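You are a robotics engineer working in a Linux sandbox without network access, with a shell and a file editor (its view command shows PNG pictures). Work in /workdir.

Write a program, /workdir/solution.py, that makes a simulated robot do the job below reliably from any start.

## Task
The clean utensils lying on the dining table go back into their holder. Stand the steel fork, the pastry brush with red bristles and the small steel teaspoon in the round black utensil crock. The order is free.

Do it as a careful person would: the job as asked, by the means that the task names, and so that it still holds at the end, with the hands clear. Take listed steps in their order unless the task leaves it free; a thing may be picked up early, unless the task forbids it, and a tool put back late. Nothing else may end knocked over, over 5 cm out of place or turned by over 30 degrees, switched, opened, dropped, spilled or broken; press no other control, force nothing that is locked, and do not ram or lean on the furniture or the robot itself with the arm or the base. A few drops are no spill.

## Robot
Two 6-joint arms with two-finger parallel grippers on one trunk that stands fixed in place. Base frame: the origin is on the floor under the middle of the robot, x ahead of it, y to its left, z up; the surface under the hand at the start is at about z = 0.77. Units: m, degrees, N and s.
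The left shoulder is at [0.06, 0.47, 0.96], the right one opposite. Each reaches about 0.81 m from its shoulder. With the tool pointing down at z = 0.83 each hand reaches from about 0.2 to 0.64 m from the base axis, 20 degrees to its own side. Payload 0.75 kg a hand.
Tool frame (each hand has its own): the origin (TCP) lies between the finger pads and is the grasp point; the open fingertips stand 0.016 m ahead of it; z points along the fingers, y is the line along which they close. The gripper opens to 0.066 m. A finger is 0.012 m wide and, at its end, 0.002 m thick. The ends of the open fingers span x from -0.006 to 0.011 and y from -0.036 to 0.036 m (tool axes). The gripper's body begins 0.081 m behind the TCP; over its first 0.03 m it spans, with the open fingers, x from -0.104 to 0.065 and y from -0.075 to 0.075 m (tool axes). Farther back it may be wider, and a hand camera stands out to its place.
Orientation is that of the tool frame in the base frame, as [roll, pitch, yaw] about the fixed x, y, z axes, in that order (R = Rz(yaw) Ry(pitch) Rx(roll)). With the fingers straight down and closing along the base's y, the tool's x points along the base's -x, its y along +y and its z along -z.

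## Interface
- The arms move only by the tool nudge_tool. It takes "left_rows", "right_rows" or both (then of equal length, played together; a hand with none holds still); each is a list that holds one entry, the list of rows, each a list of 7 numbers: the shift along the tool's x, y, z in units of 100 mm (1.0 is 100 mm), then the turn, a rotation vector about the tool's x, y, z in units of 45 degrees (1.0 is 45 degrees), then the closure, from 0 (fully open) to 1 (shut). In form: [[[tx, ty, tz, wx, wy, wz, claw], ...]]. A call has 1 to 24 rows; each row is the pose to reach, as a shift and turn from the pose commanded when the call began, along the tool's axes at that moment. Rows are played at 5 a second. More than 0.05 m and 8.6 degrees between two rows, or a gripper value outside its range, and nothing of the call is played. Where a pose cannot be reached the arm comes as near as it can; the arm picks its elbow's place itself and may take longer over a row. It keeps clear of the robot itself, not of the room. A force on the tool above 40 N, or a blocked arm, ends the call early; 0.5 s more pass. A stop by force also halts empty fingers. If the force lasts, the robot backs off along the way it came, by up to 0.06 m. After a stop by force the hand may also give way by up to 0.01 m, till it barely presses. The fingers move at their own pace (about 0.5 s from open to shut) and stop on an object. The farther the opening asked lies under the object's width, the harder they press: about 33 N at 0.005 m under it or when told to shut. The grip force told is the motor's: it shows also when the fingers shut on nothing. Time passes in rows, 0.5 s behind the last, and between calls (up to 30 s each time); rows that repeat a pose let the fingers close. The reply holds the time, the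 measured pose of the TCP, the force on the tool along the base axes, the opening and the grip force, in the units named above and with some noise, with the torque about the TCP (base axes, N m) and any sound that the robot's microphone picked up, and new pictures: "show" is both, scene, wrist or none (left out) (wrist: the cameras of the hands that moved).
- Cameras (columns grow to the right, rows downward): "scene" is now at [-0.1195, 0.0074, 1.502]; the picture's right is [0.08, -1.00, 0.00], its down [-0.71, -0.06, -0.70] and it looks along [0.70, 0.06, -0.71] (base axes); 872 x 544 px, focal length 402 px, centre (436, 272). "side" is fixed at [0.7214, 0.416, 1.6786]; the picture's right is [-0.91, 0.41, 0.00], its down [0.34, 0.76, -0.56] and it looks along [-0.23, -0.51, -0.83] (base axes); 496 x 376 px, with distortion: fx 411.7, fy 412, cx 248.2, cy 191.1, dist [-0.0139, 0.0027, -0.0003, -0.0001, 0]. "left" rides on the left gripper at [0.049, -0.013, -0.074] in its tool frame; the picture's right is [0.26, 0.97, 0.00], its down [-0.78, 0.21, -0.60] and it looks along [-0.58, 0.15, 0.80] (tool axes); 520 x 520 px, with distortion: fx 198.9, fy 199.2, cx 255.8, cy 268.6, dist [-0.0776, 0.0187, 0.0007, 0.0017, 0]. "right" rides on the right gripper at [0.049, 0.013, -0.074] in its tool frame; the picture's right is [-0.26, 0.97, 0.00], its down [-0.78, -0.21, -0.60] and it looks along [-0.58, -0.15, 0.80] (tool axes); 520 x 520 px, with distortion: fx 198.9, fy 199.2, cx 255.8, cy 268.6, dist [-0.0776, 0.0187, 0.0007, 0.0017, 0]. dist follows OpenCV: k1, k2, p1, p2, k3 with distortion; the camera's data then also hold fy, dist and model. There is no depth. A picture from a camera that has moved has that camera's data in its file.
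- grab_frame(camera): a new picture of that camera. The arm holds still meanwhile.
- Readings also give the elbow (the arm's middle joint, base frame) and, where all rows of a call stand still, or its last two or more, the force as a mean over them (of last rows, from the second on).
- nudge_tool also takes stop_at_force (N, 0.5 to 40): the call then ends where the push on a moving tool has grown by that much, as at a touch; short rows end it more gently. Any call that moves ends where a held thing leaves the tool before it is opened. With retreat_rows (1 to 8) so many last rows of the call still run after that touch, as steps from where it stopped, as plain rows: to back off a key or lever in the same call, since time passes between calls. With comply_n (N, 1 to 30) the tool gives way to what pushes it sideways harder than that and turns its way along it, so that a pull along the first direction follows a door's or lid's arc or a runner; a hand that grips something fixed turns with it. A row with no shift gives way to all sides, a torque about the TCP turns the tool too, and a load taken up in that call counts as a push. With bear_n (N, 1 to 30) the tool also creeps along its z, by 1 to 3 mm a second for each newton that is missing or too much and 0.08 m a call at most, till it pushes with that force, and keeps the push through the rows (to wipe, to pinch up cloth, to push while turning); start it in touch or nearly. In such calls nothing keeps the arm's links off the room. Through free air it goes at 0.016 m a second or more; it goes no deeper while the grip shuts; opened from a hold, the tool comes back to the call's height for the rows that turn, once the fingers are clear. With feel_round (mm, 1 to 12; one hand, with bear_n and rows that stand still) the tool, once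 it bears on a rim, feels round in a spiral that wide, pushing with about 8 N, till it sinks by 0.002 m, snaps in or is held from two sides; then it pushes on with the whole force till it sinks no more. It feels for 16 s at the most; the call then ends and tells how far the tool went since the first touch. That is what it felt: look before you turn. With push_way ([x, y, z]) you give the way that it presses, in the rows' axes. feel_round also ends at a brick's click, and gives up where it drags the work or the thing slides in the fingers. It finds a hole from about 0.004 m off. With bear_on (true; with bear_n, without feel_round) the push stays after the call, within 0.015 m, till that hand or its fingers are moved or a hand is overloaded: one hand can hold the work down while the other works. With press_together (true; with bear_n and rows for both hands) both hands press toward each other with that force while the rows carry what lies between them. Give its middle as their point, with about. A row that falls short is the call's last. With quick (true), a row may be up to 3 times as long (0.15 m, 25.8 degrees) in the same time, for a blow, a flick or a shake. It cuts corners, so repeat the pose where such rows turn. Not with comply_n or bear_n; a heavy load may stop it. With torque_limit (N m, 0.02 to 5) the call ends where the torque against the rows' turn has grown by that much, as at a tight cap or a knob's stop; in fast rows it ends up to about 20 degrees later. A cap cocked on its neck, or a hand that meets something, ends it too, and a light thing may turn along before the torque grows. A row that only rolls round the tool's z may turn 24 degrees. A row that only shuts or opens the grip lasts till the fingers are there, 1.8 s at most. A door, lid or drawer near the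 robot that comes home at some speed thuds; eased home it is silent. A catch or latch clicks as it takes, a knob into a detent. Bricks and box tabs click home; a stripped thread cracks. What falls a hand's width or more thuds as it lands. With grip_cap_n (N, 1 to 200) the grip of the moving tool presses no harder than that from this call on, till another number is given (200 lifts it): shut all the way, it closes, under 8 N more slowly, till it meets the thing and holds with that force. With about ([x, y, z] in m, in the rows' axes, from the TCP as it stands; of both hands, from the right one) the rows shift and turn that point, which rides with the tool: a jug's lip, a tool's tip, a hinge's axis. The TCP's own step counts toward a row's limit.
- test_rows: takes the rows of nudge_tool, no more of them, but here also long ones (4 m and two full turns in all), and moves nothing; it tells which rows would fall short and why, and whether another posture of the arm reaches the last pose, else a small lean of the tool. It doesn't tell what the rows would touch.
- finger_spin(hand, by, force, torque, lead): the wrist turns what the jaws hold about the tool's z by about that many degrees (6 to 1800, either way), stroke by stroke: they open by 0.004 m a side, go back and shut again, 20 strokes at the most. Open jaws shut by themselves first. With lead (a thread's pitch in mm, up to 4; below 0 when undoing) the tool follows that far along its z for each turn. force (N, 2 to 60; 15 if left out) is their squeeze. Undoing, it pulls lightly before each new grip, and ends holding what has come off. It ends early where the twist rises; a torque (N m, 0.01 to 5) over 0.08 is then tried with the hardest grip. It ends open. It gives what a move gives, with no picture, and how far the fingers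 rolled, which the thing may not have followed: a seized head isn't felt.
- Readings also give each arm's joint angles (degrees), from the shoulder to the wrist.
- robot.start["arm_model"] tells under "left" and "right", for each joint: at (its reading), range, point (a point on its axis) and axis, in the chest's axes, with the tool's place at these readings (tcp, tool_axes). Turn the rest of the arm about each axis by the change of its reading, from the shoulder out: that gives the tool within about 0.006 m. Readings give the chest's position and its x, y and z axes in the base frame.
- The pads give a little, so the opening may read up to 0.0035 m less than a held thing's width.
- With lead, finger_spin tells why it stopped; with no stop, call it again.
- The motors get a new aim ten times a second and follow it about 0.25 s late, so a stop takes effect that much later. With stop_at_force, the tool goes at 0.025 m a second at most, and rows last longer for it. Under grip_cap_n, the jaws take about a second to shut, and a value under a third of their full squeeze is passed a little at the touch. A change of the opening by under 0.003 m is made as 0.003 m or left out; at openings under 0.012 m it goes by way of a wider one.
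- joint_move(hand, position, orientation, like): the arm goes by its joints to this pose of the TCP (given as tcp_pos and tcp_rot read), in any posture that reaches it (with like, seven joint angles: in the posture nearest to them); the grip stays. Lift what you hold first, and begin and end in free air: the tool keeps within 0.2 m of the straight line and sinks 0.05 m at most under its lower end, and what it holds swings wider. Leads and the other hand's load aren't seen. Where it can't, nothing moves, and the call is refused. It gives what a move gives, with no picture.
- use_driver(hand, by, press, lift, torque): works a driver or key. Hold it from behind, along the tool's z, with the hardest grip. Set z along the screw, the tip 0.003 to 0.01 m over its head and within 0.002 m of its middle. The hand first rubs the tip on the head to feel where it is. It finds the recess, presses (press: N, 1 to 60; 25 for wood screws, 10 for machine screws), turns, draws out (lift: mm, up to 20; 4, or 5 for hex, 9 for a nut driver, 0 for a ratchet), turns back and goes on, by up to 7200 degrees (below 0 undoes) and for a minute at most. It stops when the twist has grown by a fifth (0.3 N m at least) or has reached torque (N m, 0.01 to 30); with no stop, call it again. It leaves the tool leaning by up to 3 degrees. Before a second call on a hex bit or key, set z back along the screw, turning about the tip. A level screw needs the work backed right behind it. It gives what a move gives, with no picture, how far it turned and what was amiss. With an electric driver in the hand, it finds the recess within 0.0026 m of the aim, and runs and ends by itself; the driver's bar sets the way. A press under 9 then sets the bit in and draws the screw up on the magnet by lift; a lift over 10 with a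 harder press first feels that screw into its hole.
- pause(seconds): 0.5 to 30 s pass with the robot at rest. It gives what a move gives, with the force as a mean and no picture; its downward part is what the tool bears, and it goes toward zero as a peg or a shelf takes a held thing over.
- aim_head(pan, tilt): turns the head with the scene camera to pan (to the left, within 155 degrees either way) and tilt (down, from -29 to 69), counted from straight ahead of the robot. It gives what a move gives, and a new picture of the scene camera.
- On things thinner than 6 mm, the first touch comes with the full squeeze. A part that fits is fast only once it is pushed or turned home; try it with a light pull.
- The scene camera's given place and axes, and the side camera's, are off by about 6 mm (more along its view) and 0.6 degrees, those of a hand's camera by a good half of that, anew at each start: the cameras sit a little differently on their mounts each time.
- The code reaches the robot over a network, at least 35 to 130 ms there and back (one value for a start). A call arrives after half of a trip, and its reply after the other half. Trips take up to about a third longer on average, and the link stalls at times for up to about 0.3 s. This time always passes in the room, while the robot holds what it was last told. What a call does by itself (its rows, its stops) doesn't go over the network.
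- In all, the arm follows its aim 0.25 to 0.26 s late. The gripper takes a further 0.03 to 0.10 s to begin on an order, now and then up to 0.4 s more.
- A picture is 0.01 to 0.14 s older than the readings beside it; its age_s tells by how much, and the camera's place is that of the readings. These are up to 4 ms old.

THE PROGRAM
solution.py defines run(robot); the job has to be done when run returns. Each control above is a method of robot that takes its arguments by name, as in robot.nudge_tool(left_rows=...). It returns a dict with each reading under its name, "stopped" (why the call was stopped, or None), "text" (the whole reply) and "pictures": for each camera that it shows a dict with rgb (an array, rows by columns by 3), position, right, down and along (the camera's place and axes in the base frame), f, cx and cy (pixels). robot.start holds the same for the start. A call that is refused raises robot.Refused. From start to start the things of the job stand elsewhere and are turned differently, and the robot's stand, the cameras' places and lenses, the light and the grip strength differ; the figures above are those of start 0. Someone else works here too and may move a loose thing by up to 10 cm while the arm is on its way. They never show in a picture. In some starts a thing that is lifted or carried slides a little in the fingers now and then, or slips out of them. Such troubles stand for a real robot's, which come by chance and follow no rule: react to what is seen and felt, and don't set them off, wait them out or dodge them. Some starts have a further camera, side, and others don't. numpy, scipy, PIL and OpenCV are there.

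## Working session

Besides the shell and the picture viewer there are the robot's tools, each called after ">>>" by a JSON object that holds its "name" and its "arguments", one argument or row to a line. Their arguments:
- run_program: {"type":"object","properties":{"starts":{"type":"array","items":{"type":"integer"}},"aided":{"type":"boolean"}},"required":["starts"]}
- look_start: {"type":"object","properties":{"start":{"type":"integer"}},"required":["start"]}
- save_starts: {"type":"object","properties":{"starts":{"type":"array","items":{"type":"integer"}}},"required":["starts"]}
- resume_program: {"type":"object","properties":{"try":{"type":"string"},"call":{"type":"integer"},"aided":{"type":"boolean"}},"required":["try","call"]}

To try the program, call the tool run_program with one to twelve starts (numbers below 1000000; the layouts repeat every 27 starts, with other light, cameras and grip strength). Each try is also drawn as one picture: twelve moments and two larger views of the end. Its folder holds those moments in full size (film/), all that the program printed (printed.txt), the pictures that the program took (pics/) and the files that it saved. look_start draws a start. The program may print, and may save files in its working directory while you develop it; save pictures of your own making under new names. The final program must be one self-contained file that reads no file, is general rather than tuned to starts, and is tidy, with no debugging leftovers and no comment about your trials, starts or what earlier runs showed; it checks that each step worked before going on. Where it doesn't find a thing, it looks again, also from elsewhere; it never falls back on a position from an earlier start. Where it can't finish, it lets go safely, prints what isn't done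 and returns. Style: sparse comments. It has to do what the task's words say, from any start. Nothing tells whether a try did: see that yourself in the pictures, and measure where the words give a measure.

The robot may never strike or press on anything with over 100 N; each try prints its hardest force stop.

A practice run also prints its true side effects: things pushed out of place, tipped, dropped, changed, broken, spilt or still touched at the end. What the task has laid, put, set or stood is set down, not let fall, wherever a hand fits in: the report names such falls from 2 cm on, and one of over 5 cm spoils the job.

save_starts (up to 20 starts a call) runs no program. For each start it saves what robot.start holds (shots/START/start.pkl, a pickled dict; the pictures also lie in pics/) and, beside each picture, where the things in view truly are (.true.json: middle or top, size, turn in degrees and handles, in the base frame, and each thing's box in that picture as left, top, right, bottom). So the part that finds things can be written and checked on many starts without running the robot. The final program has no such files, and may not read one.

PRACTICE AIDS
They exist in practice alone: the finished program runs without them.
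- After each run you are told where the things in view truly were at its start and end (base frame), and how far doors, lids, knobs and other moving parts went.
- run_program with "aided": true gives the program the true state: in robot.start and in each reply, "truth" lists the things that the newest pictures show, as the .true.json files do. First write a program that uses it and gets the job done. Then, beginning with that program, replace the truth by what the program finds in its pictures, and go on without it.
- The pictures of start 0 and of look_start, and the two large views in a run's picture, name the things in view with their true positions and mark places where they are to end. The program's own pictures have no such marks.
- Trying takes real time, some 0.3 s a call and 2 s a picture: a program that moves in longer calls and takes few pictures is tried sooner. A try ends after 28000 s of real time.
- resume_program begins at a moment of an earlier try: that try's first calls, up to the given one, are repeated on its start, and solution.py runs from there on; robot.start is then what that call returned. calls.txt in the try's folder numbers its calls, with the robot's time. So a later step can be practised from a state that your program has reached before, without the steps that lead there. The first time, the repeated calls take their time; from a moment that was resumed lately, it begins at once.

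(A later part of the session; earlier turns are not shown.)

```bash
cd /workdir && sed -n 480,900p solution.py
```

```text
            if known := room.lying.get(name):
                near = np.exp(-(norm(fit.middle - known.middle) / 0.04) ** 2)
                gain += 0.05 * near * max(np.cos(fit.yaw - known.yaw), 0.5)
            if gain > 0:
                options[-1].append((gain, name, fit))

    def apart(a, b):
        d = (b.middle - a.middle) @ turn(2, a.yaw)[:2, :2]
        return abs(d[0]) > 0.11 or abs(d[1]) > 0.018 or abs(np.sin(a.yaw - b.yaw)) > 0.35

    def possible(choice):
        return all(apart(*pair) for pair in itertools.combinations([fit for _, _, fit in choice if fit], 2))

    best = max(filter(possible, itertools.product(*options)), key=lambda choice: sum(gain for gain, _, _ in choice))
    return {name: fit for _, name, fit in best if fit}


class Room:
    """What is known of the table and the things on it."""

    def __init__(self, outline):
        self.outline, self.middle, self.crock, self.bottle = outline, outline[:, 1].mean(), None, None
        self.lying, self.standing, self.failed, self.misses, self.blocked = {}, {}, [], [], []

    def shift(self, by):
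        """Take over the offset between two cameras' views of the same things."""
        self.crock, self.bottle = self.crock + by, None if self.bottle is None else self.bottle + by
        self.lying = {name: thing._replace(middle=thing.middle + by) for name, thing in self.lying.items()}

    def inside(self, xy):
        """Distance from the table's edge."""
        edge = np.roll(self.outline, -1, 0) - self.outline
        normal = np.column_stack([-edge[:, 1], edge[:, 0]]) / norm(edge)[:, None]
        return (xy @ normal.T - np.sum(normal * self.outline, 1)).min(-1)

    def gap_to_tall(self, points, crock=True):
        gap = np.ones(points.shape[:-1])
        if crock:
            top = max([RIM] + [FLOOR + KINDS[name].length for name in self.standing])
            gap = gap_to_cylinder(points, self.crock, CROCK_TOP + 0.2 * (top - RIM), top)
        if self.bottle is not None:
            gap = np.minimum(gap, gap_to_cylinder(points, self.bottle, BOTTLE_RADIUS, BOTTLE_TOP))
        return gap

    def gap_to_lying(self, xy, but):
        gap = np.ones(xy.shape[:-1])
        for name, thing in self.lying.items():
            if name != but:
                kind, d = KINDS[name], xy - thing.middle
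                along = np.clip(d @ unit(thing.yaw), -kind.length / 2, kind.length / 2)
                width = width_at(kind, along + kind.length / 2)
                gap = np.minimum(gap, norm(d - along[..., None] * unit(thing.yaw)) - width / 2)
        return gap

    def drop_risk(self, points):
        """How likely a thing that slips here is to go over the table's edge or to hit the bottle."""
        xy, spread = points[..., :2], 0.05 + 0.7 * np.minimum(points[..., 2] - TABLE, 0.18)
        risk = squeeze(self.inside(xy) / spread, 1, 0.3)
        return risk if self.bottle is None else risk + 0.4 * squeeze(norm(xy - self.bottle) / spread, 1, 0.3)

    def clearance(self, hand, q, opening, hold=None, crock=True):
        """Least distance of gripper, forearm and load from the tall things, the table and the trunk."""
        local = hull_points(opening, 0.045)
        points = placed(hand, q, local)
        tcp, R, elbow = forward(hand, q)
        forearm = np.linspace(elbow, tcp - WRIST * R[..., 2], 7, axis=-2)
        gaps = [self.gap_to_tall(points, crock), self.gap_to_tall(forearm) - 0.035,
                points[..., local[:, 2] < -0.06, 2] - TABLE,
                np.maximum(points[..., 0] - TRUNK_FRONT, points[..., 2] - TRUNK_TOP - 0.03)]
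        if hold:
            gaps.append(self.gap_to_tall(placed(hand, q, load_points(hold)), crock) - 0.012)
        return np.min([g.min(-1) for g in gaps], 0)


def squeeze(value, easy, tight):
    """Cost that rises from 0 at the easy value to 1 at the tight one."""
    return np.maximum((value - easy) / (tight - easy), 0) ** 2


def strain(hand, pose):
    """How awkward a pose is for the arm; infinite where it is out of reach."""
    q, reach = inverse(hand, pose), norm(wrist_offset(hand, pose))
    spare = np.minimum(q - JOINT_LOW, JOINT_HIGH - q)
    cost = squeeze(reach, 0.555, REACH) + squeeze(spare[..., 2:].min(-1), 20 * DEG, 4 * DEG)
    cost += squeeze(np.abs(q[..., 3]), 90 * DEG, 150 * DEG) + 0.3 * (q[..., 5] / np.pi) ** 2
    return np.where((reach < REACH - 0.002) & (spare.min(-1) > 2 * DEG), cost, np.inf)


# top: the pose above the mouth; foot and upper: where the utensil's ends come to rest, from the crock's axis.
Release = namedtuple("Release", "cost pose top foot upper")
# The share of its fall by which the foot of a leaning utensil skips on towards the wall.
SKIP = 0.25


def lowered(way, share):
    """The pose at this share of the way down: straight through the mouth, then over to the foot's place."""
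    aside = np.clip((share - 0.35) / 0.45, 0, 1)
    return way.top + (way.pose - way.top) * [aside, aside, share, 0, 0, 0]


def height_to_clear(room, pose, opening):
    """How much higher than these poses the hand must stay for the rim and the utensils that stand in the crock."""
    local = hull_points(opening, 0.013) - [0, 0, PINCH]
    points = pose[:, None, :3] + local[local[:, 2] > -0.155] @ np.swapaxes(tool_axes(pose), 1, 2)
    xy = points[..., :2] - room.crock
    below = RIM * (np.abs(norm(xy) - (MOUTH + CROCK_TOP) / 2) < 0.010)
    for name, other in room.standing.items():
        below = np.maximum(below, (FLOOR + KINDS[name].length) * (norm(xy - other.upper) < 0.025))
    return (below + 0.007 - points[..., 2]).max(-1, initial=0.003)


def release(room, hand, hold, like=None):
    """How to let the held utensil down into the crock, leaning towards a free part of the wall near its foot."""
    kind = KINDS[hold.name]
    drop, short = kind.length - hold.inset, kind.length < RIM - FLOOR
    if short:
        slants, offsets, asides = (-17, -13, 13, 17), [0.006], [0]
    else:
        slants, offsets, asides = (-13, -9, 9, 13), (0.004, 0.014), np.linspace(-0.022, 0.022, 5)
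    heading, slant, offset, aside = grid(np.arange(0, 360, 6) * DEG, np.array(slants) * DEG, offsets, asides)
    # A long one's foot strays the way the fingers point; a short one's skips farther when it leans towards the hand.
    offset = offset + (0.003 if short else -0.003) * np.sign(slant * hold.angle)
    wall, outward = unit(heading + np.pi * (slant > 0)), bearing(hand, room.crock)
    foot = offset[:, None] * wall + aside[:, None] * unit(heading + np.pi / 2)
    upper = foot + (np.sqrt(0.065 ** 2 - aside ** 2) - offset)[:, None] * wall
    held = foot + drop * np.abs(np.sin(slant))[:, None] * wall
    pose = poses(room.crock + held, FLOOR + drop * np.cos(slant), outward + wrap(heading - outward), slant - hold.angle)
    cost = (1.2 if short else 0.4) * (np.abs(slant) < slant.max()) + (aside / 0.028) ** 2 + 0.3 * (offset < 0.008)
    cost += 0.5 * squeeze(np.abs(pose[:, 4]), 60 * DEG, 85 * DEG)
    cost += 1.0 * (hold.angle < 0) if short else squeeze(norm(held) + kind.height / 2, 0.046, 0.058)
    for name, other in room.standing.items():
        apart = norm(np.linspace(foot - other.foot, upper - other.upper, 4)).min(0)
        cost += (1.5 if name == "teaspoon" else 1) * squeeze(apart, 0.036, 0.018)
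    cost += sum(3 * squeeze(norm(foot - spot), 0.025, 0.0) for spot in room.blocked)
    if like is not None:
        cost += (norm(wrap(pose[:, 3:] - like[3:])) / (15 * DEG)) ** 2 + (norm(pose[:, :2] - like[:2]) / 0.04) ** 2
    keep = np.flatnonzero(norm(wrist_offset(hand, pose)) < REACH + (0.01 if like is not None else -0.015))
    keep = keep[np.argsort(cost[keep])[:500]]
    pose, wall, foot, upper, cost = pose[keep], wall[keep], foot[keep], upper[keep], cost[keep]

    # A utensil can only droop the way the fingers point, so it enters a little to the other side of the axis.
    entry = (0.008 if short else 0.018) * np.sign(hold.angle) * unit(pose[:, 3])
    top = pose + np.pad(entry - foot, ((0, 0), (0, 4))) + (RIM + 0.035 - FLOOR) * UP
    stray = norm(placed(hand, inverse(hand, top - 0.035 * UP), load_points(hold))[:, -1, :2] - room.crock)
    fall = height_to_clear(room, pose, width_at(kind, hold.inset) + 0.012)
    pose[:, 2] += fall
    cost += strain(hand, pose) + (fall / 0.034) ** 2 + (3 if short else 1) * (fall > 0.05)
    cost += (like is None) * squeeze(stray, 0.021, 0.036)
    for k in np.argsort(cost)[:20]:
        if np.isfinite(cost[k]) and fall[k] < 0.075 and (stray[k] < 0.042 or like is not None):
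            path = glide(hand, [top[k], pose[k]])
            if smooth(path) and room.clearance(hand, path, 0.02, crock=False).min() > 0.02:
                return Release(cost[k], pose[k], top[k], foot[k] + SKIP * fall[k] * wall[k], upper[k])
    return None


def table_poses(xy, heading, tilt):
    """Poses in which the fingertips' lowest corners touch the table at xy."""
    ahead = 0.003 * np.clip(tilt / (20 * DEG), -1, 1)
    height = 0.002 * np.cos(tilt) + 0.006 * np.abs(np.sin(tilt))
    return poses(xy + ahead[..., None] * unit(heading), TABLE + height, heading, tilt)


def pinch_poses(xy, yaw, angle):
    """Poses that pinch a lying utensil at xy so that it is held at this angle to the fingers."""
    return table_poses(xy, yaw + np.pi * (angle < 0), np.sign(angle) * np.pi / 2 - angle)


def table_strain(hand, pose):
    cost = strain(hand, pose) + squeeze(norm(wrist_offset(hand, pose)), 0.56, 0.58)
    return cost + squeeze(pose[..., 4], 10 * DEG, 42 * DEG) + squeeze(pose[..., 4], -20 * DEG, -40 * DEG)


# slack: how far aside the open fingers may come down without landing on the utensil.
Grasp = namedtuple("Grasp", "cost hand pose hold opening slack")
CARRY_ANGLES = {way * np.pi / 2 - tilt * DEG: 0.0 for way in (1, -1) for tilt in range(-35, 41, 5)}


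def holding_angles(hand, name, use):
    """The angles of a hold at the handle's end in which this hand can use the utensil, with the cost of that."""
    uses = {a: use(hand, Hold(name, KINDS[name].inset, a)) for a in CARRY_ANGLES if abs(a) < 86 * DEG}
    return {angle: found.cost for angle, found in uses.items() if found}


def grasps(room, hand, name, thing, angles):
    """Grasps at these angles, best first: at the handle's end, or anywhere and more askew if only to carry it."""
    kind, carry = KINDS[name], angles is CARRY_ANGLES
    insets = kind.balance * np.array([0.3, 0.65, 1.0, 1.35, 1.7, 2.1]) if carry else [kind.inset]
    skews = np.arange(-60, 61, 10) if carry else np.arange(-12, 13, 3)
    inset, angle, skew = grid(insets, list(angles), skews * DEG)
    xy = thing.middle + (inset - kind.length / 2)[:, None] * unit(thing.yaw)
    pose = pinch_poses(xy, thing.yaw + skew, angle)
    fingertip = 0.006 + 0.6 * kind.height * np.tan(np.abs(pose[:, 4]) + 0.3)
    taken = width_at(kind, inset) / 2 + np.abs(np.sin(skew)) * fingertip
    opening = np.minimum(2 * (taken + 0.0115) / np.cos(skew), FULL_OPENING)
    slack = opening / 2 * np.cos(skew) - taken
    cost = table_strain(hand, pose) + [angles[a] for a in angle] + (skew / ((20 if carry else 8) * DEG)) ** 2
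    cost += 2 * carry * (inset / kind.balance - 1) ** 2
    cost += 2 * squeeze(room.inside(xy), 0.025, 0.0) + squeeze(slack, 0.011, 0.007)
    if name == "fork" and not carry:
        # Steeply tilted fingertips hold too little of the thin handle to keep its weight from turning it.
        cost += 2 * squeeze(np.abs(pose[:, 4]), 14 * DEG, 25 * DEG)
    for other in room.failed:
        cost += 1.5 * (norm(pose[:, :2] - other[:2]) < 0.03) * (norm(wrap(pose[:, 3:] - other[3:])) < 15 * DEG)
    overhang = np.minimum(inset, kind.length - inset) - 1.5 * taken * np.abs(np.tan(skew))
    keep = np.flatnonzero(np.isfinite(cost) & (slack > 0.004) & (overhang > 0.01))
    keep = keep[np.argsort(cost[keep])[:600 if carry else 250]]
    inset, angle, skew, pose = inset[keep], angle[keep], skew[keep], pose[keep]
    opening, slack, cost = opening[keep], slack[keep], cost[keep]

    gap = np.min([room.clearance(hand, inverse(hand, pose + z * UP), 0.05) + z / 4 for z in (0, 0.08)], 0)
    xy, outer = pose[:, None, :2], (opening / 2 + 0.006)[:, None] * unit(pose[:, 3] + np.pi / 2)
    jaws = xy + np.linspace(-1, 1, 5)[:, None] * outer[:, None]
    span = np.linspace(0, kind.length, 8) - inset[:, None]
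    swept = np.hstack([xy + span[..., None] * unit(thing.yaw + share * skew)[:, None] for share in (0.5, 1)])
    cost += 2 * squeeze(gap, 0.04, 0.018) + squeeze(room.gap_to_lying(jaws, name).min(-1), 0.012, 0.0)
    cost += squeeze(room.gap_to_tall(np.insert(swept, 2, TABLE, -1)).min(-1), 0.02, 0.0)
    return [Grasp(cost[k], hand, pose[k], Hold(name, inset[k], angle[k]), opening[k], slack[k])
            for k in np.argsort(cost) if gap[k] > 0.012]


def staging(room, grasp, taker, angles):
    """Where a utensil held in this grasp is best laid for the taker: the cost and the hand's pose there."""
    name, inset, angle = grasp.hold
    kind = KINDS[name]
    x, y, yaw = grid(np.arange(0.34, 0.70, 0.02), np.arange(-0.46, 0.47, 0.02), np.arange(0, 360, 15) * DEG)
    xy = np.column_stack([x, y])
    pose = table_poses(xy, yaw + np.pi * (angle < 0), grasp.pose[4])
    cost = table_strain(grasp.hand, pose) + norm(xy - grasp.pose[:2]) / 0.4
    keep = np.isfinite(cost)
    xy, yaw, pose, cost = xy[keep], yaw[keep], pose[keep], cost[keep]
    body = xy[:, None] + (np.linspace(0, kind.length, 8) - inset)[:, None] * unit(yaw)[:, None]
    edge, others = room.inside(body).min(1), room.gap_to_lying(body, name).min(1)
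    tall = room.gap_to_tall(np.insert(body, 2, TABLE, -1)).min(1)
    cost += squeeze(edge, 0.08, 0.04) + squeeze(others, 0.055, 0.03) + squeeze(tall, 0.07, 0.04)
    keep = np.flatnonzero((edge > 0.025) & (others > 0.024) & (tall > 0.028))
    handle = body[keep, 0] + kind.inset * unit(yaw[keep])
    hoped = np.min([table_strain(taker, pinch_poses(handle, yaw[keep], a)) + extra for a, extra in angles.items()], 0)
    order = np.argsort(cost[keep] + hoped)[:400]
    keep, hoped = keep[order], hoped[order]
    gap = room.clearance(grasp.hand, inverse(grasp.hand, pose[keep]), 0.05)
    cost[keep] += np.where(gap > 0.015, 2 * squeeze(gap, 0.04, 0.018), np.inf)
    best = np.inf, None
    for bound, k in sorted(zip(cost[keep] + hoped, keep))[:80]:
        if bound < best[0]:
            for taken in grasps(room, taker, name, Lying(body[k].mean(0), yaw[k], 0), angles)[:1]:
                best = min(best, (cost[k] + taken.cost, pose[k]), key=lambda option: option[0])
    return best


# spot: where the fingertips come down, along and across the utensil from its middle.
Rake = namedtuple("Rake", "cost hand pose spot stroke")


def crowding(room, name, middle, yaw):
    """How badly a utensil would lie there for taking it."""
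    body = middle[..., None, :] + np.linspace(-0.5, 0.5, 7)[:, None] * KINDS[name].length * unit(yaw)[..., None, :]
    tall = room.gap_to_tall(np.insert(body, 2, TABLE, -1))
    reach = np.min([norm(middle - shoulder(hand)[:2]) for hand in SIDE], 0)
    cost = 3 * squeeze(tall, 0.12, 0.04).mean(-1) + squeeze(tall.min(-1), 0.015, 0.0) + squeeze(reach, 0.55, 0.62)
    edge, others = room.inside(body).min(-1), room.gap_to_lying(body, name).min(-1)
    return cost + squeeze(edge, 0.06, 0.02) + squeeze(others, 0.025, 0.0)


def raking(room, name):
    """A stroke of the shut fingertips, behind the utensil or on it, out of a place where it is hard to grasp."""
    kind, thing = KINDS[name], room.lying[name]
    share, way, length, behind = grid(np.linspace(-0.42, 0.42, 7), np.arange(0, 360, 30) * DEG, (0.06, 0.1), (0, 1))
    width = width_at(kind, (share + 0.5) * kind.length)
    spot = np.column_stack([share * kind.length, -behind * np.sign(np.sin(way)) * (width / 2 + 0.013)])
    doubt = np.where(behind, squeeze(np.abs(np.cos(way)), 0.4, 0.5), np.where(width > 0.018, 1.5, np.inf))
    start = thing.middle + spot @ turn(2, -thing.yaw)[:2, :2]
    way, yaw = thing.yaw + way, thing.yaw
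    stroke = length[:, None] * unit(way)
    for _ in range(5):
        yaw = yaw + length / 6 * np.sin(way - yaw) * share / (kind.length * (share ** 2 + 0.08))
    gain = crowding(room, name, start + stroke - spot[:, :1] * unit(yaw), yaw)
    gain -= crowding(room, name, thing.middle, np.array(thing.yaw))
    useful = np.flatnonzero((gain < -0.3) & (doubt < 9))
    k, heading, tilt = grid(useful, np.arange(0, 360, 15) * DEG, np.array([-35, -20, 0, 20, 38, 48]) * DEG)
    first, last = table_poses(start[k], heading, tilt), table_poses(start[k] + stroke[k], heading, tilt)
    options = []
    for hand in SIDE:
        cost = gain[k] + table_strain(hand, first) + strain(hand, last) + doubt[k]
        cost += sum(1.5 * (norm(first[:, :2] - other[:2]) < 0.02) for other in room.failed)
        keep = np.flatnonzero(np.isfinite(cost))
        keep = keep[np.argsort(cost[keep])[:2000]]
        passed = np.array([first[keep] + 0.08 * UP, first[keep], last[keep]])
        gap = room.clearance(hand, inverse(hand, passed), 0.02).min(0)
        cost[keep] += 2 * squeeze(gap, 0.04, 0.018)
        options += [Rake(cost[i], hand, first[i], spot[k[i]], stroke[k[i]]) for i in keep[gap > 0.01]]
    return min(options, key=lambda option: option.cost, default=None)


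def fetching(room, name, hand, hold):
    """A stroke of a held tool that hangs down behind a utensil which the fingers cannot get at."""
    thing, drop = room.lying[name], KINDS[hold.name].length - hold.inset
    way, behind, heading, slant = grid(thing.yaw + np.r_[-120:-59:15, 60:121:15] * DEG, (0.04, 0.055, 0.07),
                                       np.arange(0, 360, 10) * DEG, np.arange(-25, 26, 5) * DEG)
    start, stroke = thing.middle - behind[:, None] * unit(way), (behind[:, None] + 0.13) * unit(way)
    held = start - drop * np.sin(slant)[:, None] * unit(heading)
    first, last = [poses(xy, TABLE + drop * np.cos(slant), heading, slant - hold.angle) for xy in (held, held + stroke)]
    cost = crowding(room, name, thing.middle + 0.1 * unit(way), np.array(thing.yaw)) + 2 * np.cos(way - thing.yaw) ** 2
    cost += 2 * squeeze(behind, 0.075, 0.04) + strain(hand, first) + strain(hand, last)
    # The tool has to trail, so that it gives way in the fingers where it meets the table.
    cost += ((slant * np.cos(heading - way) + 15 * DEG) / (10 * DEG)) ** 2
    keep = np.flatnonzero(np.isfinite(cost) & (start[:, 0] < FAR - 0.04))
    keep = keep[np.argsort(cost[keep])[:300]]
    gap = room.clearance(hand, inverse(hand, np.linspace(first[keep], last[keep], 5)), 0.02, hold).min(0)
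    cost[keep] += 2 * squeeze(gap, 0.05, 0.025)
    for k in sorted(keep[gap > 0.015], key=lambda k: cost[k]):
        if smooth(glide(hand, [first[k] + 0.04 * UP, first[k], last[k], last[k] + 0.08 * UP])):
            return Rake(cost[k], hand, first[k], None, stroke[k])
    return None


# taker is None if the grasping hand goes on with the utensil itself; angles are those of the hand that comes last.
Plan = namedtuple("Plan", "cost grasp taker angles")
RELAY_COST, TWO_RELAYS_COST = 2.0, 15.0


def taking(room, name, use):
    """The easiest way to hold a utensil by its end for a use: at once, or by laying it where it can be taken well."""
    thing = room.lying[name]
    carries = {hand: grasps(room, hand, name, thing, CARRY_ANGLES) for hand in SIDE}
    takers = {hand: angles for hand in SIDE if (angles := holding_angles(hand, name, use))}
    plans = [Plan(grasp.cost, grasp, None, angles)
             for hand, angles in takers.items() for grasp in grasps(room, hand, name, thing, angles)[:1]]
    for hand, (taker, angles) in itertools.product(SIDE, takers.items()):
        options = {}
        for grasp in carries[hand]:
            options.setdefault((grasp.hold.angle > 0, round(grasp.pose[4] / (25 * DEG))), grasp)
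        for grasp in list(options.values())[:4]:
            if grasp.cost + RELAY_COST + min(angles.values()) < min([p.cost for p in plans], default=np.inf):
                cost = grasp.cost + RELAY_COST + staging(room, grasp, taker, angles)[0]
                plans.append(Plan(cost, grasp, taker, angles))
                if hand != taker and cost > TWO_RELAYS_COST:
                    cost = grasp.cost + TWO_RELAYS_COST + staging(room, grasp, taker, CARRY_ANGLES)[0]
                    plans.append(Plan(cost, grasp, taker, CARRY_ANGLES))
    return min((p for p in plans if np.isfinite(p.cost)), key=lambda p: p.cost, default=None)


def plan(room, name):
    """The easiest next step for a utensil: to take it, to rake it free, or to take the tool that can fetch it."""
    carries = [grasp for hand in SIDE for grasp in grasps(room, hand, name, room.lying[name], CARRY_ANGLES)[:1]]
    easiest = min((grasp.cost for grasp in carries), default=np.inf)
    rake = raking(room, name) if easiest > 7 else None
    if easiest > 12 and (rake is None or rake.cost > 2) and name != TOOL and TOOL in room.lying:
        if step := taking(room, TOOL, partial(fetching, room, name)):
            return step
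    return rake if rake and rake.cost < easiest - 5 else taking(room, name, partial(release, room))


def detours(room, hand, start, goal, loaded):
    """Joint paths from start to goal at several heights: direct, drawn in, or by way of the table's middle."""
    drawn_in = -unit(bearing(hand, np.array([start[:2], goal[:2]])))
    shifts = [0 * drawn_in, 0.08 * drawn_in, 0.16 * drawn_in]
    if loaded:
        shifts += [[share * ([0.58, room.middle] - start[:2]), [0, 0]] for share in (0.35, 0.7)]
    for height, shift in itertools.product((0.0, 0.82, 0.85, 0.9, 0.96, 1.02, 1.08, 1.14, 1.2), shifts):
        vias = np.array([start, goal])
        vias[:, 2] = np.maximum(vias[:, 2], height)
        vias[:, :2] += shift
        for a, b in (vias, (vias[0], goal), (start, vias[1])):
            first, last = glide(hand, [start, a]), glide(hand, [b, goal])
            for middle in (glide(hand, [a, b]), swing(first[-1], last[0])):
                yield np.vstack([first, middle, last])


def route(room, hand, start, goal, opening, hold=None):
    """A joint path from start to goal with room to spare, which keeps a load over the table."""
    local = np.vstack([finger_solids(opening)[:, 0], *([load_points(hold)] if hold else [])])
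    options = []
    for path in filter(smooth, detours(room, hand, start, goal, hold is not None)):
        points = placed(hand, path, local)
        low = points[..., 2].min(-1) - TABLE
        steps = norm(np.diff(points[:, [0, -1]], axis=0)).mean(1)
        cost = steps.sum() + 0.3 * squeeze(low.min(), min(0.035, low[0], low[-1]), 0.0)
        cost += 0.1 * squeeze(path[:, 4].min(), 25 * DEG, 14 * DEG)
        cost += 0.006 * np.minimum(squeeze(path[:, 2], 56 * DEG, 46 * DEG), 2).sum()
        if hold:
            cost += steps @ room.drop_risk(points[1:, [-8, -4]]).mean(1) / 0.15
        if low.min() > min(0.015, low[0], low[-1]) - 0.003:
            options.append((cost, path))
    ends = min(0.045, room.clearance(hand, inverse(hand, np.array([start, goal])), opening, hold).min())
    best = np.inf, None
    for cost, path in sorted(options, key=lambda option: option[0]):
        if cost < best[0]:
            gap = room.clearance(hand, path[::2], opening, hold)
            cost += 0.5 * squeeze(gap, 0.055, 0.03).mean() + 0.3 * squeeze(gap.min(), ends, ends - 0.01)
            if gap.min() > min(0.012, ends - 0.004) and cost < best[0]:
                best = cost, path
    if best[1] is None:
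        raise Trouble("no free way for the arm")
    return best[1]


class Arm:
    """One soft-jointed arm; its aim is led ahead of the wanted path by the joints' sag and friction."""

    def __init__(self, robot, hand):
        self.robot, self.hand = robot, hand
        self.opening, self.way, self.bias = FULL_OPENING, np.zeros(6), np.zeros((3, 6))
        self.read(robot.start)
        self.aim, self.load = self.q, None

    def read(self, reply):
        self.q = np.delete(reply[self.hand + "_joint angles"], 2) * DEG
        self.tcp = np.array(reply[self.hand + "_tcp_pos"])
        self.axes = Rotation.from_euler("xyz", reply[self.hand + "_tcp_rot"], degrees=True).as_matrix()
        self.pose, self.width = pose_of(self.tcp, self.axes), reply[self.hand + "_width"]

    def look(self):
        view = self.robot.grab_frame(camera=self.hand)["pictures"][self.hand]
        return dict(view, fingers=self.tcp + finger_solids(self.width) @ self.axes.T, jaws=self.axes[:2, 1])

    def lag(self, q):
        lever = np.sin(q[1] + 0.2) + np.sin(q[1] + q[2])
        sag = np.array([0, 0.93 * lever, 0.2, 0, 0.1, 0])
        friction = np.array([0.13, 0.1 + 0.6 * lever, 0.45, 0.12, 0.25, 0.15])
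        return (sag - self.way * friction) * DEG + self.bias[self.way.astype(int), np.arange(6)]
```

```bash
cd /workdir && sed -n 900,1320p solution.py
```

```text
        return (sag - self.way * friction) * DEG + self.bias[self.way.astype(int), np.arange(6)]

    def play(self, aims, **options):
        """Play joint aims as rows; False if the force reading stopped them."""
        (tcp0, R0, _), (tcp, R, _) = forward(self.hand, self.aim), forward(self.hand, np.array(aims))
        closure = np.full(len(aims), 1 - self.opening / FULL_OPENING)
        turns = Rotation.from_matrix(R0.T @ R).as_rotvec(degrees=True)
        rows = np.column_stack([(tcp - tcp0) @ R0 / 0.1, turns / 45, closure])
        reply = self.robot.nudge_tool(**{self.hand + "_rows": [rows.tolist()]}, **options)
        self.read(reply)
        self.aim = self.q if reply["stopped"] else aims[-1]
        if reply["stopped"] and "force" not in reply["stopped"]:
            raise Trouble(reply["stopped"])
        return not reply["stopped"]

    def sweep(self, aims, pace):
        """Play joint aims so that each call starts and ends gently."""
        aims = np.array([self.aim, *aims])
        tcp, R, _ = forward(self.hand, aims)
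        turned = Rotation.from_matrix(np.swapaxes(R[:-1], 1, 2) @ R[1:]).magnitude()
        turned = np.maximum(turned, np.abs(np.diff(aims, axis=0)).max(1) / 1.5)
        marks = np.append(0, np.cumsum(np.maximum(norm(np.diff(tcp, axis=0)) / 0.045, turned / (8 * DEG)))) / pace
        bounds = np.linspace(0, marks[-1], int(marks[-1] / 14) + 2)
        for a, b in zip(bounds, bounds[1:]):
            ease = (1 - np.cos(np.linspace(0, np.pi, int(1.6 * (b - a)) + 3)[1:])) / 2
            if not self.play(np.column_stack([np.interp(a + (b - a) * ease, marks, joint) for joint in aims.T])):
                return False
        return True

    def follow(self, path, pace=1.0, learn=True):
        """Follow a joint path through free air."""
        for _ in range(9):
            path = path + np.linspace(1, 0, len(path))[:, None] * (self.q - path[0])
            aims, mark, travel = [], self.q, np.zeros(6)
            for q in path[1:]:
                moved = np.abs(q - mark) > 0.12 * DEG
                way = np.where(moved, np.sign(q - mark), self.way)
                travel = travel * (way == self.way) + moved * np.abs(q - mark)
                self.way, mark = way, np.where(moved, q, mark)
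                aims.append(q - self.lag(q))
            if self.sweep(aims, pace):
                break
            at = norm(path[:-1] - self.q).argmin()
            # Near full reach friction alone trips the rows' force limit; a short joint move gets past that.
            if norm(wrist_offset(self.hand, self.pose)) > 0.565:
                self.hop(aims[min(at + 2, len(aims) - 1)])
                at += 3
                if at >= len(aims):
                    return
            path = path[at:]
        else:
            raise Trouble("the arm is held up")
        if learn:
            miss = np.clip(self.q - path[-1], -DEG, DEG) * (travel > 0.3 * DEG)
            self.bias += 0.3 * miss
            self.bias[self.way.astype(int), np.arange(6)] += 0.3 * miss

    def move(self, knots, pace=1.0, learn=True):
        path = glide(self.hand, [self.pose, *knots])
        if not smooth(path):
            raise Trouble("the wrist cannot follow that way")
        self.follow(path, pace, learn)

    def settle(self, goal, tolerance=0.003):
        goal = within_reach(self.hand, goal)
        for _ in range(2):
            if norm(self.pose[:2] - goal[:2]) > tolerance or abs(self.pose[2] - goal[2]) > 2 * tolerance:
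                self.move([goal], 0.3)

    def grip(self, opening):
        self.opening = opening
        if not (self.play([self.aim] * 3) or self.play([self.aim] * 3)):
            raise Trouble("the fingers are held up")

    def check_load(self):
        if self.width < 0.003:
            raise Trouble("it has left the fingers")

    def let_go(self, by):
        self.grip(self.width + by)
        if self.width < self.opening - 0.006:
            raise Trouble("the fingers do not open")
        self.load = None

    def touch_down(self, goal):
        """Sink until the table stops the fingertips, then take the push off."""
        self.move([goal + 0.003 * UP], 0.2, False)
        for depth in np.arange(0.001, 0.026, 0.004):
            height, aim = self.pose[2], inverse(self.hand, goal - depth * UP)
            if not self.sweep([aim - self.lag(aim)], 0.1) and self.pose[2] < goal[2] + 0.012:
                return
            if height - self.pose[2] < 0.0012 and self.pose[2] > goal[2] - depth + 0.001:
                break
        else:
            raise Trouble("no table under the fingertips")
        self.sweep([inverse(self.hand, self.pose + 0.002 * UP)], 0.3)

    def hop(self, aim):
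        """A joint move, which also fixes the pose that the robot counts its rows from."""
        tcp, R, _ = forward(self.hand, aim)
        angles = Rotation.from_matrix(R).as_euler("xyz", degrees=True)
        reply = self.robot.joint_move(hand=self.hand, position=tcp.tolist(), orientation=angles.tolist(),
                                      like=np.insert(aim / DEG, 2, 0).tolist())
        self.read(reply)
        self.aim = self.q if reply["stopped"] else aim

    def rest_at(self, pose):
        self.hop(inverse(self.hand, pose))
        self.way = np.zeros(6)
        self.bias -= self.bias[1:].mean(0) / 2


class Job:
    def __init__(self, robot):
        self.robot, self.room, self.crock = robot, None, None
        self.surveyed, self.offsets, self.doubted = {}, [], []
        self.arms = {hand: Arm(robot, hand) for hand in SIDE}
        self.todo, self.tries, self.sought = list(KINDS), dict.fromkeys(KINDS, 0), set()

    def travel(self, arm, goal, pace=1.0):
        hold = arm.load.hold if arm.load else None
        arm.follow(route(self.room, arm.hand, arm.pose, goal, max(arm.opening, arm.width), hold), pace)

    def clear_hands(self):
        """Put back whatever is still held and take both hands out of the way."""
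        for arm in self.arms.values():
            if arm.load and arm.width > 0.003:
                self.lay_down(arm, arm.load.pose)
            arm.load = None
            if arm.pose[2] < 0.84:
                arm.grip(max(arm.opening, 0.03))
                arm.move([arm.pose + 0.05 * UP], 0.5)
            rest = np.array([0.27, -0.45 * SIDE[arm.hand], 1.12, 0, 0, 0])
            if norm(arm.pose[:3] - rest[:3]) > 0.02:
                if self.room:
                    self.travel(arm, rest)
                arm.rest_at(rest)

    def survey(self):
        for pan, tilt in ((0, 47), (-20, 38), (20, 38)):
            view = self.robot.aim_head(pan=pan, tilt=tilt)["pictures"]["scene"]
            self.crock, score = find_crock(view, (0.62, 0), (0.28, 0.56))
            if score > CROCK_SHOWS:
                break
        else:
            raise Trouble("the crock is not to be seen")
        room = self.room = self.room or Room(find_table(view))
        bottle = find_bottle(view, room)
        room.crock, room.bottle = self.crock, room.bottle if bottle is None else bottle
        room.lying = find_utensils(view, room, (0.55, room.middle), 0.5, self.todo)
        self.surveyed = dict(room.lying)
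        self.todo = [name for name in KINDS if name in self.todo or name in room.lying]

    def search(self, name):
        """Look for a utensil with the hands' cameras: on both sides of the crock, then over the open table."""
        room = self.room
        away = np.arctan2(room.crock[1], room.crock[0])
        spots = [room.crock + 0.08 * unit(away) + 0.16 * unit(away + side * np.pi / 2) for side in (1, -1)]
        for spot in spots + [np.array([0.55, room.middle + y]) for y in (0.2, -0.2)]:
            arm = self.arms["left" if spot[1] > 0.05 else "right"]
            heading = bearing(arm.hand, spot)
            arm.opening = FULL_OPENING
            self.travel(arm, within_reach(arm.hand, poses(spot - 0.03 * unit(heading), 1.1, heading, 20 * DEG)))
            found = find_utensils(arm.look(), room, spot, 0.25, self.todo)
            self.clear_hands()
            if name in found:
                room.lying[name] = found[name]
                return
        self.sought.add(name)

    def sight(self, arm, name, pose):
        """Come over the utensil and find it with the hand's camera."""
        room, expected = self.room, self.room.lying[name].middle
        arm.opening = FULL_OPENING
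        self.travel(arm, pose + 0.09 * UP)
        seen = find_utensils(arm.look(), room, expected, 0.07, self.todo).get(name)
        if seen is None:
            room.misses.append(expected)
            raise Trouble("it is not where it was seen")
        room.shift(np.clip(seen.middle - expected, -0.02, 0.02))
        room.lying[name] = seen

    def look_closely(self, arm, name, by_end, table=TABLE):
        """Refine the utensil's place, if enough of it shows; False if nothing does."""
        best = refine(arm.look(), name, self.room.lying[name], table, by_end)
        if best.score > PART_SHOWS:
            self.room.lying[name] = best
        return best.score > GONE

    def close_in(self, arm, name, pose, by_end=False):
        """Come close and see that it is still there; as glare can hide it, each place is doubted only once."""
        place = self.room.lying[name].middle
        arm.move([pose + 0.07 * UP, pose + 0.03 * UP], 0.4)
        if not self.look_closely(arm, name, by_end) and all(norm(place - xy) > 0.015 for xy in self.doubted):
            self.doubted.append(place)
            raise Trouble("it is no longer there")

    def rake(self, name, step):
        arm = self.arms[step.hand]

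        def goal():
            thing = self.room.lying[name]
            return table_poses(thing.middle + turn(2, thing.yaw)[:2, :2] @ step.spot, *step.pose[3:5])

        self.sight(arm, name, step.pose)
        self.close_in(arm, name, goal())
        arm.grip(0)
        arm.settle(goal() + 0.018 * UP)
        arm.touch_down(goal())
        start = arm.pose - 0.005 * UP
        arm.move([start, start + [*step.stroke, 0, 0, 0, 0]], 0.2, False)
        arm.move([arm.pose + 0.08 * UP], 0.5, False)

    def refit(self, grasp, angles):
        """The grasp on the utensil as it is now seen that is most like this one."""
        def change(other):
            difference = other.pose - grasp.pose
            return np.abs(wrap(difference[3:])).sum() / (8 * DEG) + norm(difference[:2]) / 0.03

        options = grasps(self.room, grasp.hand, grasp.hold.name, self.room.lying[grasp.hold.name], angles)
        best = min(options, key=lambda option: option.cost + change(option), default=None)
        if best is None or change(best) > 6 or best.cost > grasp.cost + 6:
            raise Trouble("it cannot be taken as planned")
        return best

    def pick(self, grasp, angles):
        """Take the utensil, aiming with the hand's camera."""
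        arm, room, name = self.arms[grasp.hand], self.room, grasp.hold.name
        kind, by_end = KINDS[name], angles is not CARRY_ANGLES
        self.sight(arm, name, grasp.pose)
        grasp = self.refit(grasp, angles)
        arm.opening = grasp.opening
        self.close_in(arm, name, grasp.pose, by_end)
        grasp = self.refit(grasp, angles)
        goal, inset, arm.opening = grasp.pose, grasp.hold.inset, grasp.opening
        for _ in range(3):
            arm.settle(goal + 0.018 * UP)
            arm.touch_down(goal)
            self.look_closely(arm, name, by_end, TABLE + min(arm.pose[2] - goal[2], 0.005))
            thing = room.lying[name]
            goal = table_poses(thing.middle + (inset - kind.length / 2) * unit(thing.yaw), goal[3], goal[4])
            ahead, aside = (arm.pose[:2] - goal[:2]) @ turn(2, thing.yaw)[:2, :2]
            astride = abs(aside) < max(0.6 * grasp.slack, 0.004)
            if astride and -max(0.004, 0.3 * inset) < ahead < max(0.007, 0.3 * inset):
                break
            arm.move([arm.pose + 0.018 * UP], 0.3, False)
        else:
            raise Trouble("the fingers do not come down beside it")
        arm.grip(0)
        if not 0.003 < arm.width < max(kind.widths) + 0.008:
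            room.misses.append(room.lying[name].middle)
            raise Trouble("the fingers missed it")
        arm.load = grasp._replace(hold=Hold(name, inset + ahead, np.sign(grasp.hold.angle) * np.pi / 2 - arm.pose[4]))
        if name in self.surveyed and norm(offset := thing.middle - self.surveyed[name].middle) < 0.03:
            self.offsets.append(offset)
        room.misses.clear()
        self.sought.clear()
        arm.move([arm.pose + 0.04 * UP], 0.4, False)
        arm.check_load()
        return arm

    def lay_down(self, arm, goal):
        self.travel(arm, goal + 0.04 * UP, 0.6)
        arm.check_load()
        arm.touch_down(goal)
        arm.let_go(0.026)
        arm.move([arm.pose + 0.07 * UP], 0.5)

    def relay(self, step):
        """Lay the utensil where it can be taken by the end of its handle."""
        arm = self.pick(step.grasp, CARRY_ANGLES)
        goal = staging(self.room, arm.load, step.taker, step.angles)[1]
        if goal is None:
            raise Trouble("there is no free place to lay it")
        self.lay_down(arm, goal)

    def fetch(self, name, step):
        """Draw the utensil near with the tool, then bring the drooping tool back high above its own place."""
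        arm = self.pick(step.grasp, step.angles)
        rake = fetching(self.room, name, arm.hand, arm.load.hold)
        if rake is None:
            raise Trouble("it is beyond the tool's reach")
        self.travel(arm, rake.pose + 0.04 * UP, 0.7)
        arm.move([rake.pose + 0.01 * UP], 0.3)
        stroke, low = np.pad(rake.stroke, (0, 4)), rake.pose - 0.008 * UP
        arm.move([low + 0.1 * stroke, low + stroke], 0.25, False)
        arm.move([arm.pose + 0.08 * UP], 0.4, False)
        self.travel(arm, arm.load.pose + 0.12 * UP, 0.7)

    def crock_for_hand(self):
        """The crock's place, corrected by how the head's camera has misjudged the utensils picked so far."""
        return self.crock + [-0.005, 0] + 0.7 * np.median(self.offsets or [[0, 0]], 0)

    def crock_moved(self):
        crock, score = find_crock(self.robot.grab_frame(camera="scene")["pictures"]["scene"], self.crock, (0.13, 0.13))
        moved = score > CROCK_SHOWS and norm(crock - self.crock) > 0.012
        if moved:
            self.crock = crock
            self.room.crock = self.crock_for_hand()
        return moved

    def way_in(self, arm, like=None):
        way = release(self.room, arm.hand, arm.load.hold, like)
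        if way is None:
            raise Trouble("there is no way into the crock")
        return way

    def stand(self, step):
        arm, room = self.pick(step.grasp, step.angles), self.room
        room.crock = self.crock_for_hand()
        name, way, rise = arm.load.hold.name, self.way_in(arm), 0.0

        def level(share):
            return lowered(way, share) + rise * UP

        self.travel(arm, way.top, 0.7)
        if self.crock_moved():
            way = self.way_in(arm)
            self.travel(arm, way.top, 0.7)
        try:
            for shares in ([0.35, 0.6], [0.6, 0.8, 0.87]):
                arm.move([level(share) for share in shares], 0.4)
                rim = find_rim(arm.look(), room.crock)
                if rim is not None:
                    ahead = np.sign(way.pose[4]) * unit(way.pose[3])
                    room.crock = (self.crock_for_hand() + rim[:2] - 0.007 * ahead) / 2
                    rise, way = np.clip(rim[2] - RIM, -0.006, 0.008), self.way_in(arm, way.pose)
                elif shares[-1] == 0.6 and self.crock_moved():
                    raise Trouble("the crock has been moved")
            for tries_left in (2, 1, 0):
                arm.settle(level(0.87))
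                if arm.pose[2] > level(0.87)[2] + 0.0075:
                    room.blocked.append(way.foot)
                    raise Trouble("it catches on the crock")
                arm.move([level(1)], 0.15, False)
                arm.check_load()
                if arm.pose[2] < level(1)[2] + 0.015 or not tries_left:
                    break
                # It rests on one of the others.
                room.blocked.append(way.foot)
                arm.move([level(0.78)], 0.3, False)
                way = self.way_in(arm, way.pose)
                arm.move([level(0.78), level(0.87)], 0.3)
            arm.let_go(0.011)
            self.todo.remove(name)
        finally:
            if not arm.load or arm.width < 0.003:
                room.standing[name] = way
            arm.move([level(0) if arm.load else arm.pose + 0.1 * UP], 0.4, False)

    def advance(self, name):
        """Take the next step with this utensil; False if there is none."""
        room = self.room
        if name not in room.lying and name not in self.sought:
            self.search(name)
        if name not in room.lying:
            return False
        room.standing.pop(name, None)
        step = plan(room, name)
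        if isinstance(step, Rake):
            self.tries[name] += 1
            room.failed.append(step.pose)
            self.rake(name, step)
        elif step:
            try:
                if step.taker:
                    self.relay(step)
                elif step.grasp.hold.name == name:
                    self.stand(step)
                else:
                    self.tries[name] += 1
                    self.fetch(name, step)
            except Trouble:
                room.failed.append(step.grasp.pose)
                raise
        return step is not None

    def step(self):
        """Go on with one of the utensils, putting off the tool and those that keep giving trouble."""
        for name in sorted(self.todo, key=lambda name: self.tries[name] // 4 + (name == TOOL)):
            try:
                if self.tries[name] < 12 and self.advance(name):
                    return True
            except (Trouble, self.robot.Refused) as trouble:
                print(f"{name}: {str(trouble).split(';')[0]}")
                self.tries[name] += 1
                return True
        return False

    def report(self):
        for name in self.todo:
            if self.room and name in self.room.lying:
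                print(f"Not done: the {name} still lies on the table.")
            elif self.room and name in self.room.standing:
                print(f"Not sure: the {name} slipped in the crock's mouth and is not on the table.")
            else:
                print(f"Not done: the {name} is not to be seen.")
        if not self.todo:
            print("The teaspoon, the fork and the pastry brush are in the crock.")


def run(robot):
    job = Job(robot)
    for steps_left in range(36, -3, -1):
        try:
            job.clear_hands()
            job.survey()
            if steps_left <= 0 or not job.step():
                break
        except (Trouble, robot.Refused) as trouble:
            print(str(trouble).split(";")[0])
    job.report()
```

>>> {"name": "run_program", "arguments": {
  "starts": [700,701,702,703,704,705,706,707,708,709,710,711]
}}

```text
start 700: the program ran to its end; ended at 225 s after 113 calls; force stops 0; side effects: none; picture: runs/051_start700/film.png
truly, at the start (base frame, m): teaspoon middle [0.563, 0.171, 0.772], turned 76.0 degrees; utensil crock middle [0.557, -0.378, 0.855], turned -56.0 degrees; pastry brush middle [0.544, -0.068, 0.776], turned -27.0 degrees; fork middle [0.484, -0.177, 0.772], turned 10.0 degrees
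truly, at the end (base frame, m): teaspoon middle [0.55, -0.333, 0.837], turned -78.0 degrees; utensil crock middle [0.557, -0.378, 0.855], turned -56.0 degrees; pastry brush middle [0.55, -0.429, 0.876], turned 91.0 degrees; fork middle [0.589, -0.348, 0.862], turned -120.0 degrees
The teaspoon, the fork and the pastry brush are in the crock.

start 701: the program ran to its end; ended at 291 s after 136 calls; force stops 0; side effects: none; picture: runs/051_start701/film.png
truly, at the start (base frame, m): teaspoon middle [0.444, 0.283, 0.772], turned -12.0 degrees; utensil crock middle [0.549, -0.212, 0.855], turned 123.0 degrees; pastry brush middle [0.444, 0.126, 0.776], turned -179.0 degrees; fork middle [0.367, -0.051, 0.772], turned 71.0 degrees
truly, at the end (base frame, m): teaspoon middle [0.534, -0.176, 0.836], turned -74.0 degrees; utensil crock middle [0.549, -0.212, 0.855], turned 123.0 degrees; pastry brush middle [0.503, -0.22, 0.876], turned -14.0 degrees; fork middle [0.588, -0.227, 0.86], turned -169.0 degrees
teaspoon: it is no longer there
The teaspoon, the fork and the pastry brush are in the crock.

start 702: the program ran to its end; ended at 290 s after 140 calls; force stops 0; side effects: none; picture: runs/051_start702/film.png
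truly, at the start (base frame, m): teaspoon middle [0.548, 0.199, 0.772], turned 177.0 degrees; utensil crock middle [0.749, -0.179, 0.855], turned 138.0 degrees; pastry brush middle [0.493, 0.031, 0.776], turned 8.0 degrees; fork middle [0.585, -0.17, 0.772], turned -93.0 degrees
truly, at the end (base frame, m): teaspoon middle [0.72, -0.184, 0.83], turned -22.0 degrees; utensil crock middle [0.749, -0.179, 0.855], turned 138.0 degrees; pastry brush middle [0.753, -0.229, 0.875], turned 48.0 degrees; fork middle [0.705, -0.15, 0.863], turned 0.0 degrees
The teaspoon, the fork and the pastry brush are in the crock.

start 703: the program ran to its end; ended at 671 s after 297 calls; force stops 1, the hardest at 40 N; side effects: none; picture: runs/051_start703/film.png
truly, at the start (base frame, m): teaspoon middle [0.563, 0.194, 0.772], turned 0.0 degrees; utensil crock middle [0.695, -0.258, 0.855], turned 123.0 degrees; pastry brush middle [0.618, 0.058, 0.776], turned -180.0 degrees; fork middle [0.458, -0.103, 0.772], turned 177.0 degrees
truly, at the end (base frame, m): teaspoon middle [0.707, -0.247, 0.837], turned -177.0 degrees; utensil crock middle [0.667, -0.257, 0.855], turned 130.0 degrees; pastry brush middle [0.68, -0.25, 0.871], turned 175.0 degrees; fork middle [0.664, -0.212, 0.861], turned -118.0 degrees
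pastry brush: stopped in row 5 (right hand): the held thing left the tool
pastry brush: it is not where it was seen
pastry brush: it is not where it was seen
pastry brush: it is not where it was seen
Not done: the pastry brush is not to be seen.

start 704: the program ran to its end; ended at 447 s after 212 calls; force stops 0; side effects: none; picture: runs/051_start704/film.png
truly, at the start (base frame, m): teaspoon middle [0.43, 0.147, 0.772], turned 123.0 degrees; utensil crock middle [0.772, -0.229, 0.855], turned 94.0 degrees; pastry brush middle [0.622, 0.093, 0.776], turned 38.0 degrees; fork middle [0.503, -0.083, 0.772], turned 159.0 degrees
truly, at the end (base frame, m): teaspoon middle [0.744, -0.261, 0.835], turned 16.0 degrees; utensil crock middle [0.772, -0.229, 0.855], turned 94.0 degrees; pastry brush middle [0.766, -0.275, 0.875], turned 42.0 degrees; fork middle [0.733, -0.224, 0.863], turned 33.0 degrees
teaspoon: stopped in row 8 (right hand): the held thing left the tool
fork: it is no longer there
fork: stopped in row 7 (right hand): the held thing left the tool
pastry brush: stopped in row 8 (right hand): the held thing left the tool
The teaspoon, the fork and the pastry brush are in the crock.

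start 705: the program ran to its end; ended at 441 s after 222 calls; force stops 0; side effects: none; picture: runs/051_start705/film.png
truly, at the start (base frame, m): teaspoon middle [0.576, 0.291, 0.772], turned -2.0 degrees; utensil crock middle [0.647, -0.264, 0.855], turned 171.0 degrees; pastry brush middle [0.488, 0.145, 0.776], turned -37.0 degrees; fork middle [0.617, -0.044, 0.772], turned -154.0 degrees
truly, at the end (base frame, m): teaspoon middle [0.679, -0.235, 0.837], turned -133.0 degrees; utensil crock middle [0.647, -0.264, 0.855], turned 171.0 degrees; pastry brush middle [0.64, -0.22, 0.875], turned -114.0 degrees; fork middle [0.65, -0.31, 0.863], turned 122.0 degrees
teaspoon: it is no longer there
fork: stopped in row 9 (right hand): the held thing left the tool
fork: stopped in row 7 (right hand): the held thing left the tool
The teaspoon, the fork and the pastry brush are in the crock.

start 706: the program ran to its end; ended at 283 s after 133 calls; force stops 0; side effects: none; picture: runs/051_start706/film.png
truly, at the start (base frame, m): teaspoon middle [0.434, 0.233, 0.772], turned 73.0 degrees; utensil crock middle [0.609, -0.21, 0.855], turned -169.0 degrees; pastry brush middle [0.406, 0.087, 0.776], turned 167.0 degrees; fork middle [0.379, -0.147, 0.772], turned -148.0 degrees
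truly, at the end (base frame, m): teaspoon middle [0.65, -0.219, 0.837], turned 165.0 degrees; utensil crock middle [0.609, -0.21, 0.855], turned -169.0 degrees; pastry brush middle [0.587, -0.252, 0.875], turned 84.0 degrees; fork middle [0.565, -0.193, 0.862], turned -7.0 degrees
The teaspoon, the fork and the pastry brush are in the crock.

start 707: the program ran to its end; ended at 342 s after 158 calls; force stops 0; side effects: none; picture: runs/051_start707/film.png
truly, at the start (base frame, m): teaspoon middle [0.657, 0.367, 0.772], turned -102.0 degrees; utensil crock middle [0.595, -0.196, 0.855], turned 104.0 degrees; pastry brush middle [0.434, 0.228, 0.776], turned 75.0 degrees; fork middle [0.639, 0.117, 0.772], turned -152.0 degrees
truly, at the end (base frame, m): teaspoon middle [0.626, -0.214, 0.837], turned 152.0 degrees; utensil crock middle [0.595, -0.196, 0.855], turned 104.0 degrees; pastry brush middle [0.608, -0.234, 0.874], turned 143.0 degrees; fork middle [0.585, -0.15, 0.862], turned -122.0 degrees
The teaspoon, the fork and the pastry brush are in the crock.

start 708: the program ran to its end; ended at 385 s after 192 calls; force stops 0; side effects: none; picture: runs/051_start708/film.png
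truly, at the start (base frame, m): teaspoon middle [0.658, 0.212, 0.772], turned -67.0 degrees; utensil crock middle [0.723, -0.258, 0.855], turned -31.0 degrees; pastry brush middle [0.621, 0.066, 0.776], turned 160.0 degrees; fork middle [0.415, -0.026, 0.772], turned 86.0 degrees
truly, at the end (base frame, m): teaspoon middle [0.753, -0.229, 0.837], turned -139.0 degrees; utensil crock middle [0.723, -0.258, 0.855], turned -31.0 degrees; pastry brush middle [0.681, -0.238, 0.875], turned -18.0 degrees; fork middle [0.699, -0.294, 0.861], turned 70.0 degrees
fork: stopped in row 7 (right hand): the held thing left the tool
pastry brush: stopped in row 8 (right hand): the held thing left the tool
pastry brush: stopped in row 10 (right hand): the held thing left the tool
The teaspoon, the fork and the pastry brush are in the crock.

start 709: the program ran to its end; ended at 381 s after 188 calls; force stops 0; side effects: none; picture: runs/051_start709/film.png
truly, at the start (base frame, m): teaspoon middle [0.501, 0.113, 0.772], turned 125.0 degrees; utensil crock middle [0.617, -0.31, 0.855], turned -102.0 degrees; pastry brush middle [0.551, 0.009, 0.776], turned 176.0 degrees; fork middle [0.47, -0.109, 0.772], turned -25.0 degrees
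truly, at the end (base frame, m): teaspoon middle [0.648, -0.351, 0.838], turned 146.0 degrees; utensil crock middle [0.617, -0.31, 0.855], turned -102.0 degrees; pastry brush middle [0.624, -0.345, 0.873], turned 128.0 degrees; fork middle [0.633, -0.275, 0.861], turned -131.0 degrees
teaspoon: it is no longer there
pastry brush: stopped in row 8 (left hand): the held thing left the tool
pastry brush: stopped in row 8 (left hand): the held thing left the tool
pastry brush: stopped in row 8 (left hand): the held thing left the tool
The teaspoon, the fork and the pastry brush are in the crock.

start 710: the program ran to its end; ended at 524 s after 273 calls; force stops 2, the hardest at 40 N; side effects: none; picture: runs/051_start710/film.png
truly, at the start (base frame, m): teaspoon middle [0.579, 0.228, 0.772], turned -16.0 degrees; utensil crock middle [0.69, -0.077, 0.855], turned -67.0 degrees; pastry brush middle [0.551, 0.075, 0.776], turned -96.0 degrees; fork middle [0.457, -0.088, 0.772], turned 96.0 degrees
truly, at the end (base frame, m): teaspoon middle [0.69, -0.076, 0.8], turned -66.0 degrees; utensil crock middle [0.69, -0.077, 0.855], turned -67.0 degrees; pastry brush middle [0.659, -0.068, 0.885], turned -25.0 degrees; fork middle [0.717, -0.048, 0.861], turned -131.0 degrees
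teaspoon: the fingers missed it
teaspoon: the fingers missed it
teaspoon: the fingers missed it
teaspoon: the fingers missed it
teaspoon: the fingers missed it
The teaspoon, the fork and the pastry brush are in the crock.

start 711: the program ran to its end; ended at 274 s after 131 calls; force stops 0; side effects: none; picture: runs/051_start711/film.png
truly, at the start (base frame, m): teaspoon middle [0.617, 0.299, 0.772], turned -56.0 degrees; utensil crock middle [0.696, -0.192, 0.855], turned -139.0 degrees; pastry brush middle [0.505, 0.102, 0.776], turned 8.0 degrees; fork middle [0.43, -0.036, 0.772], turned 16.0 degrees
truly, at the end (base frame, m): teaspoon middle [0.732, -0.175, 0.836], turned -168.0 degrees; utensil crock middle [0.696, -0.192, 0.855], turned -139.0 degrees; pastry brush middle [0.667, -0.229, 0.875], turned 63.0 degrees; fork middle [0.695, -0.151, 0.86], turned -120.0 degrees
The teaspoon, the fork and the pastry brush are in the crock.
```

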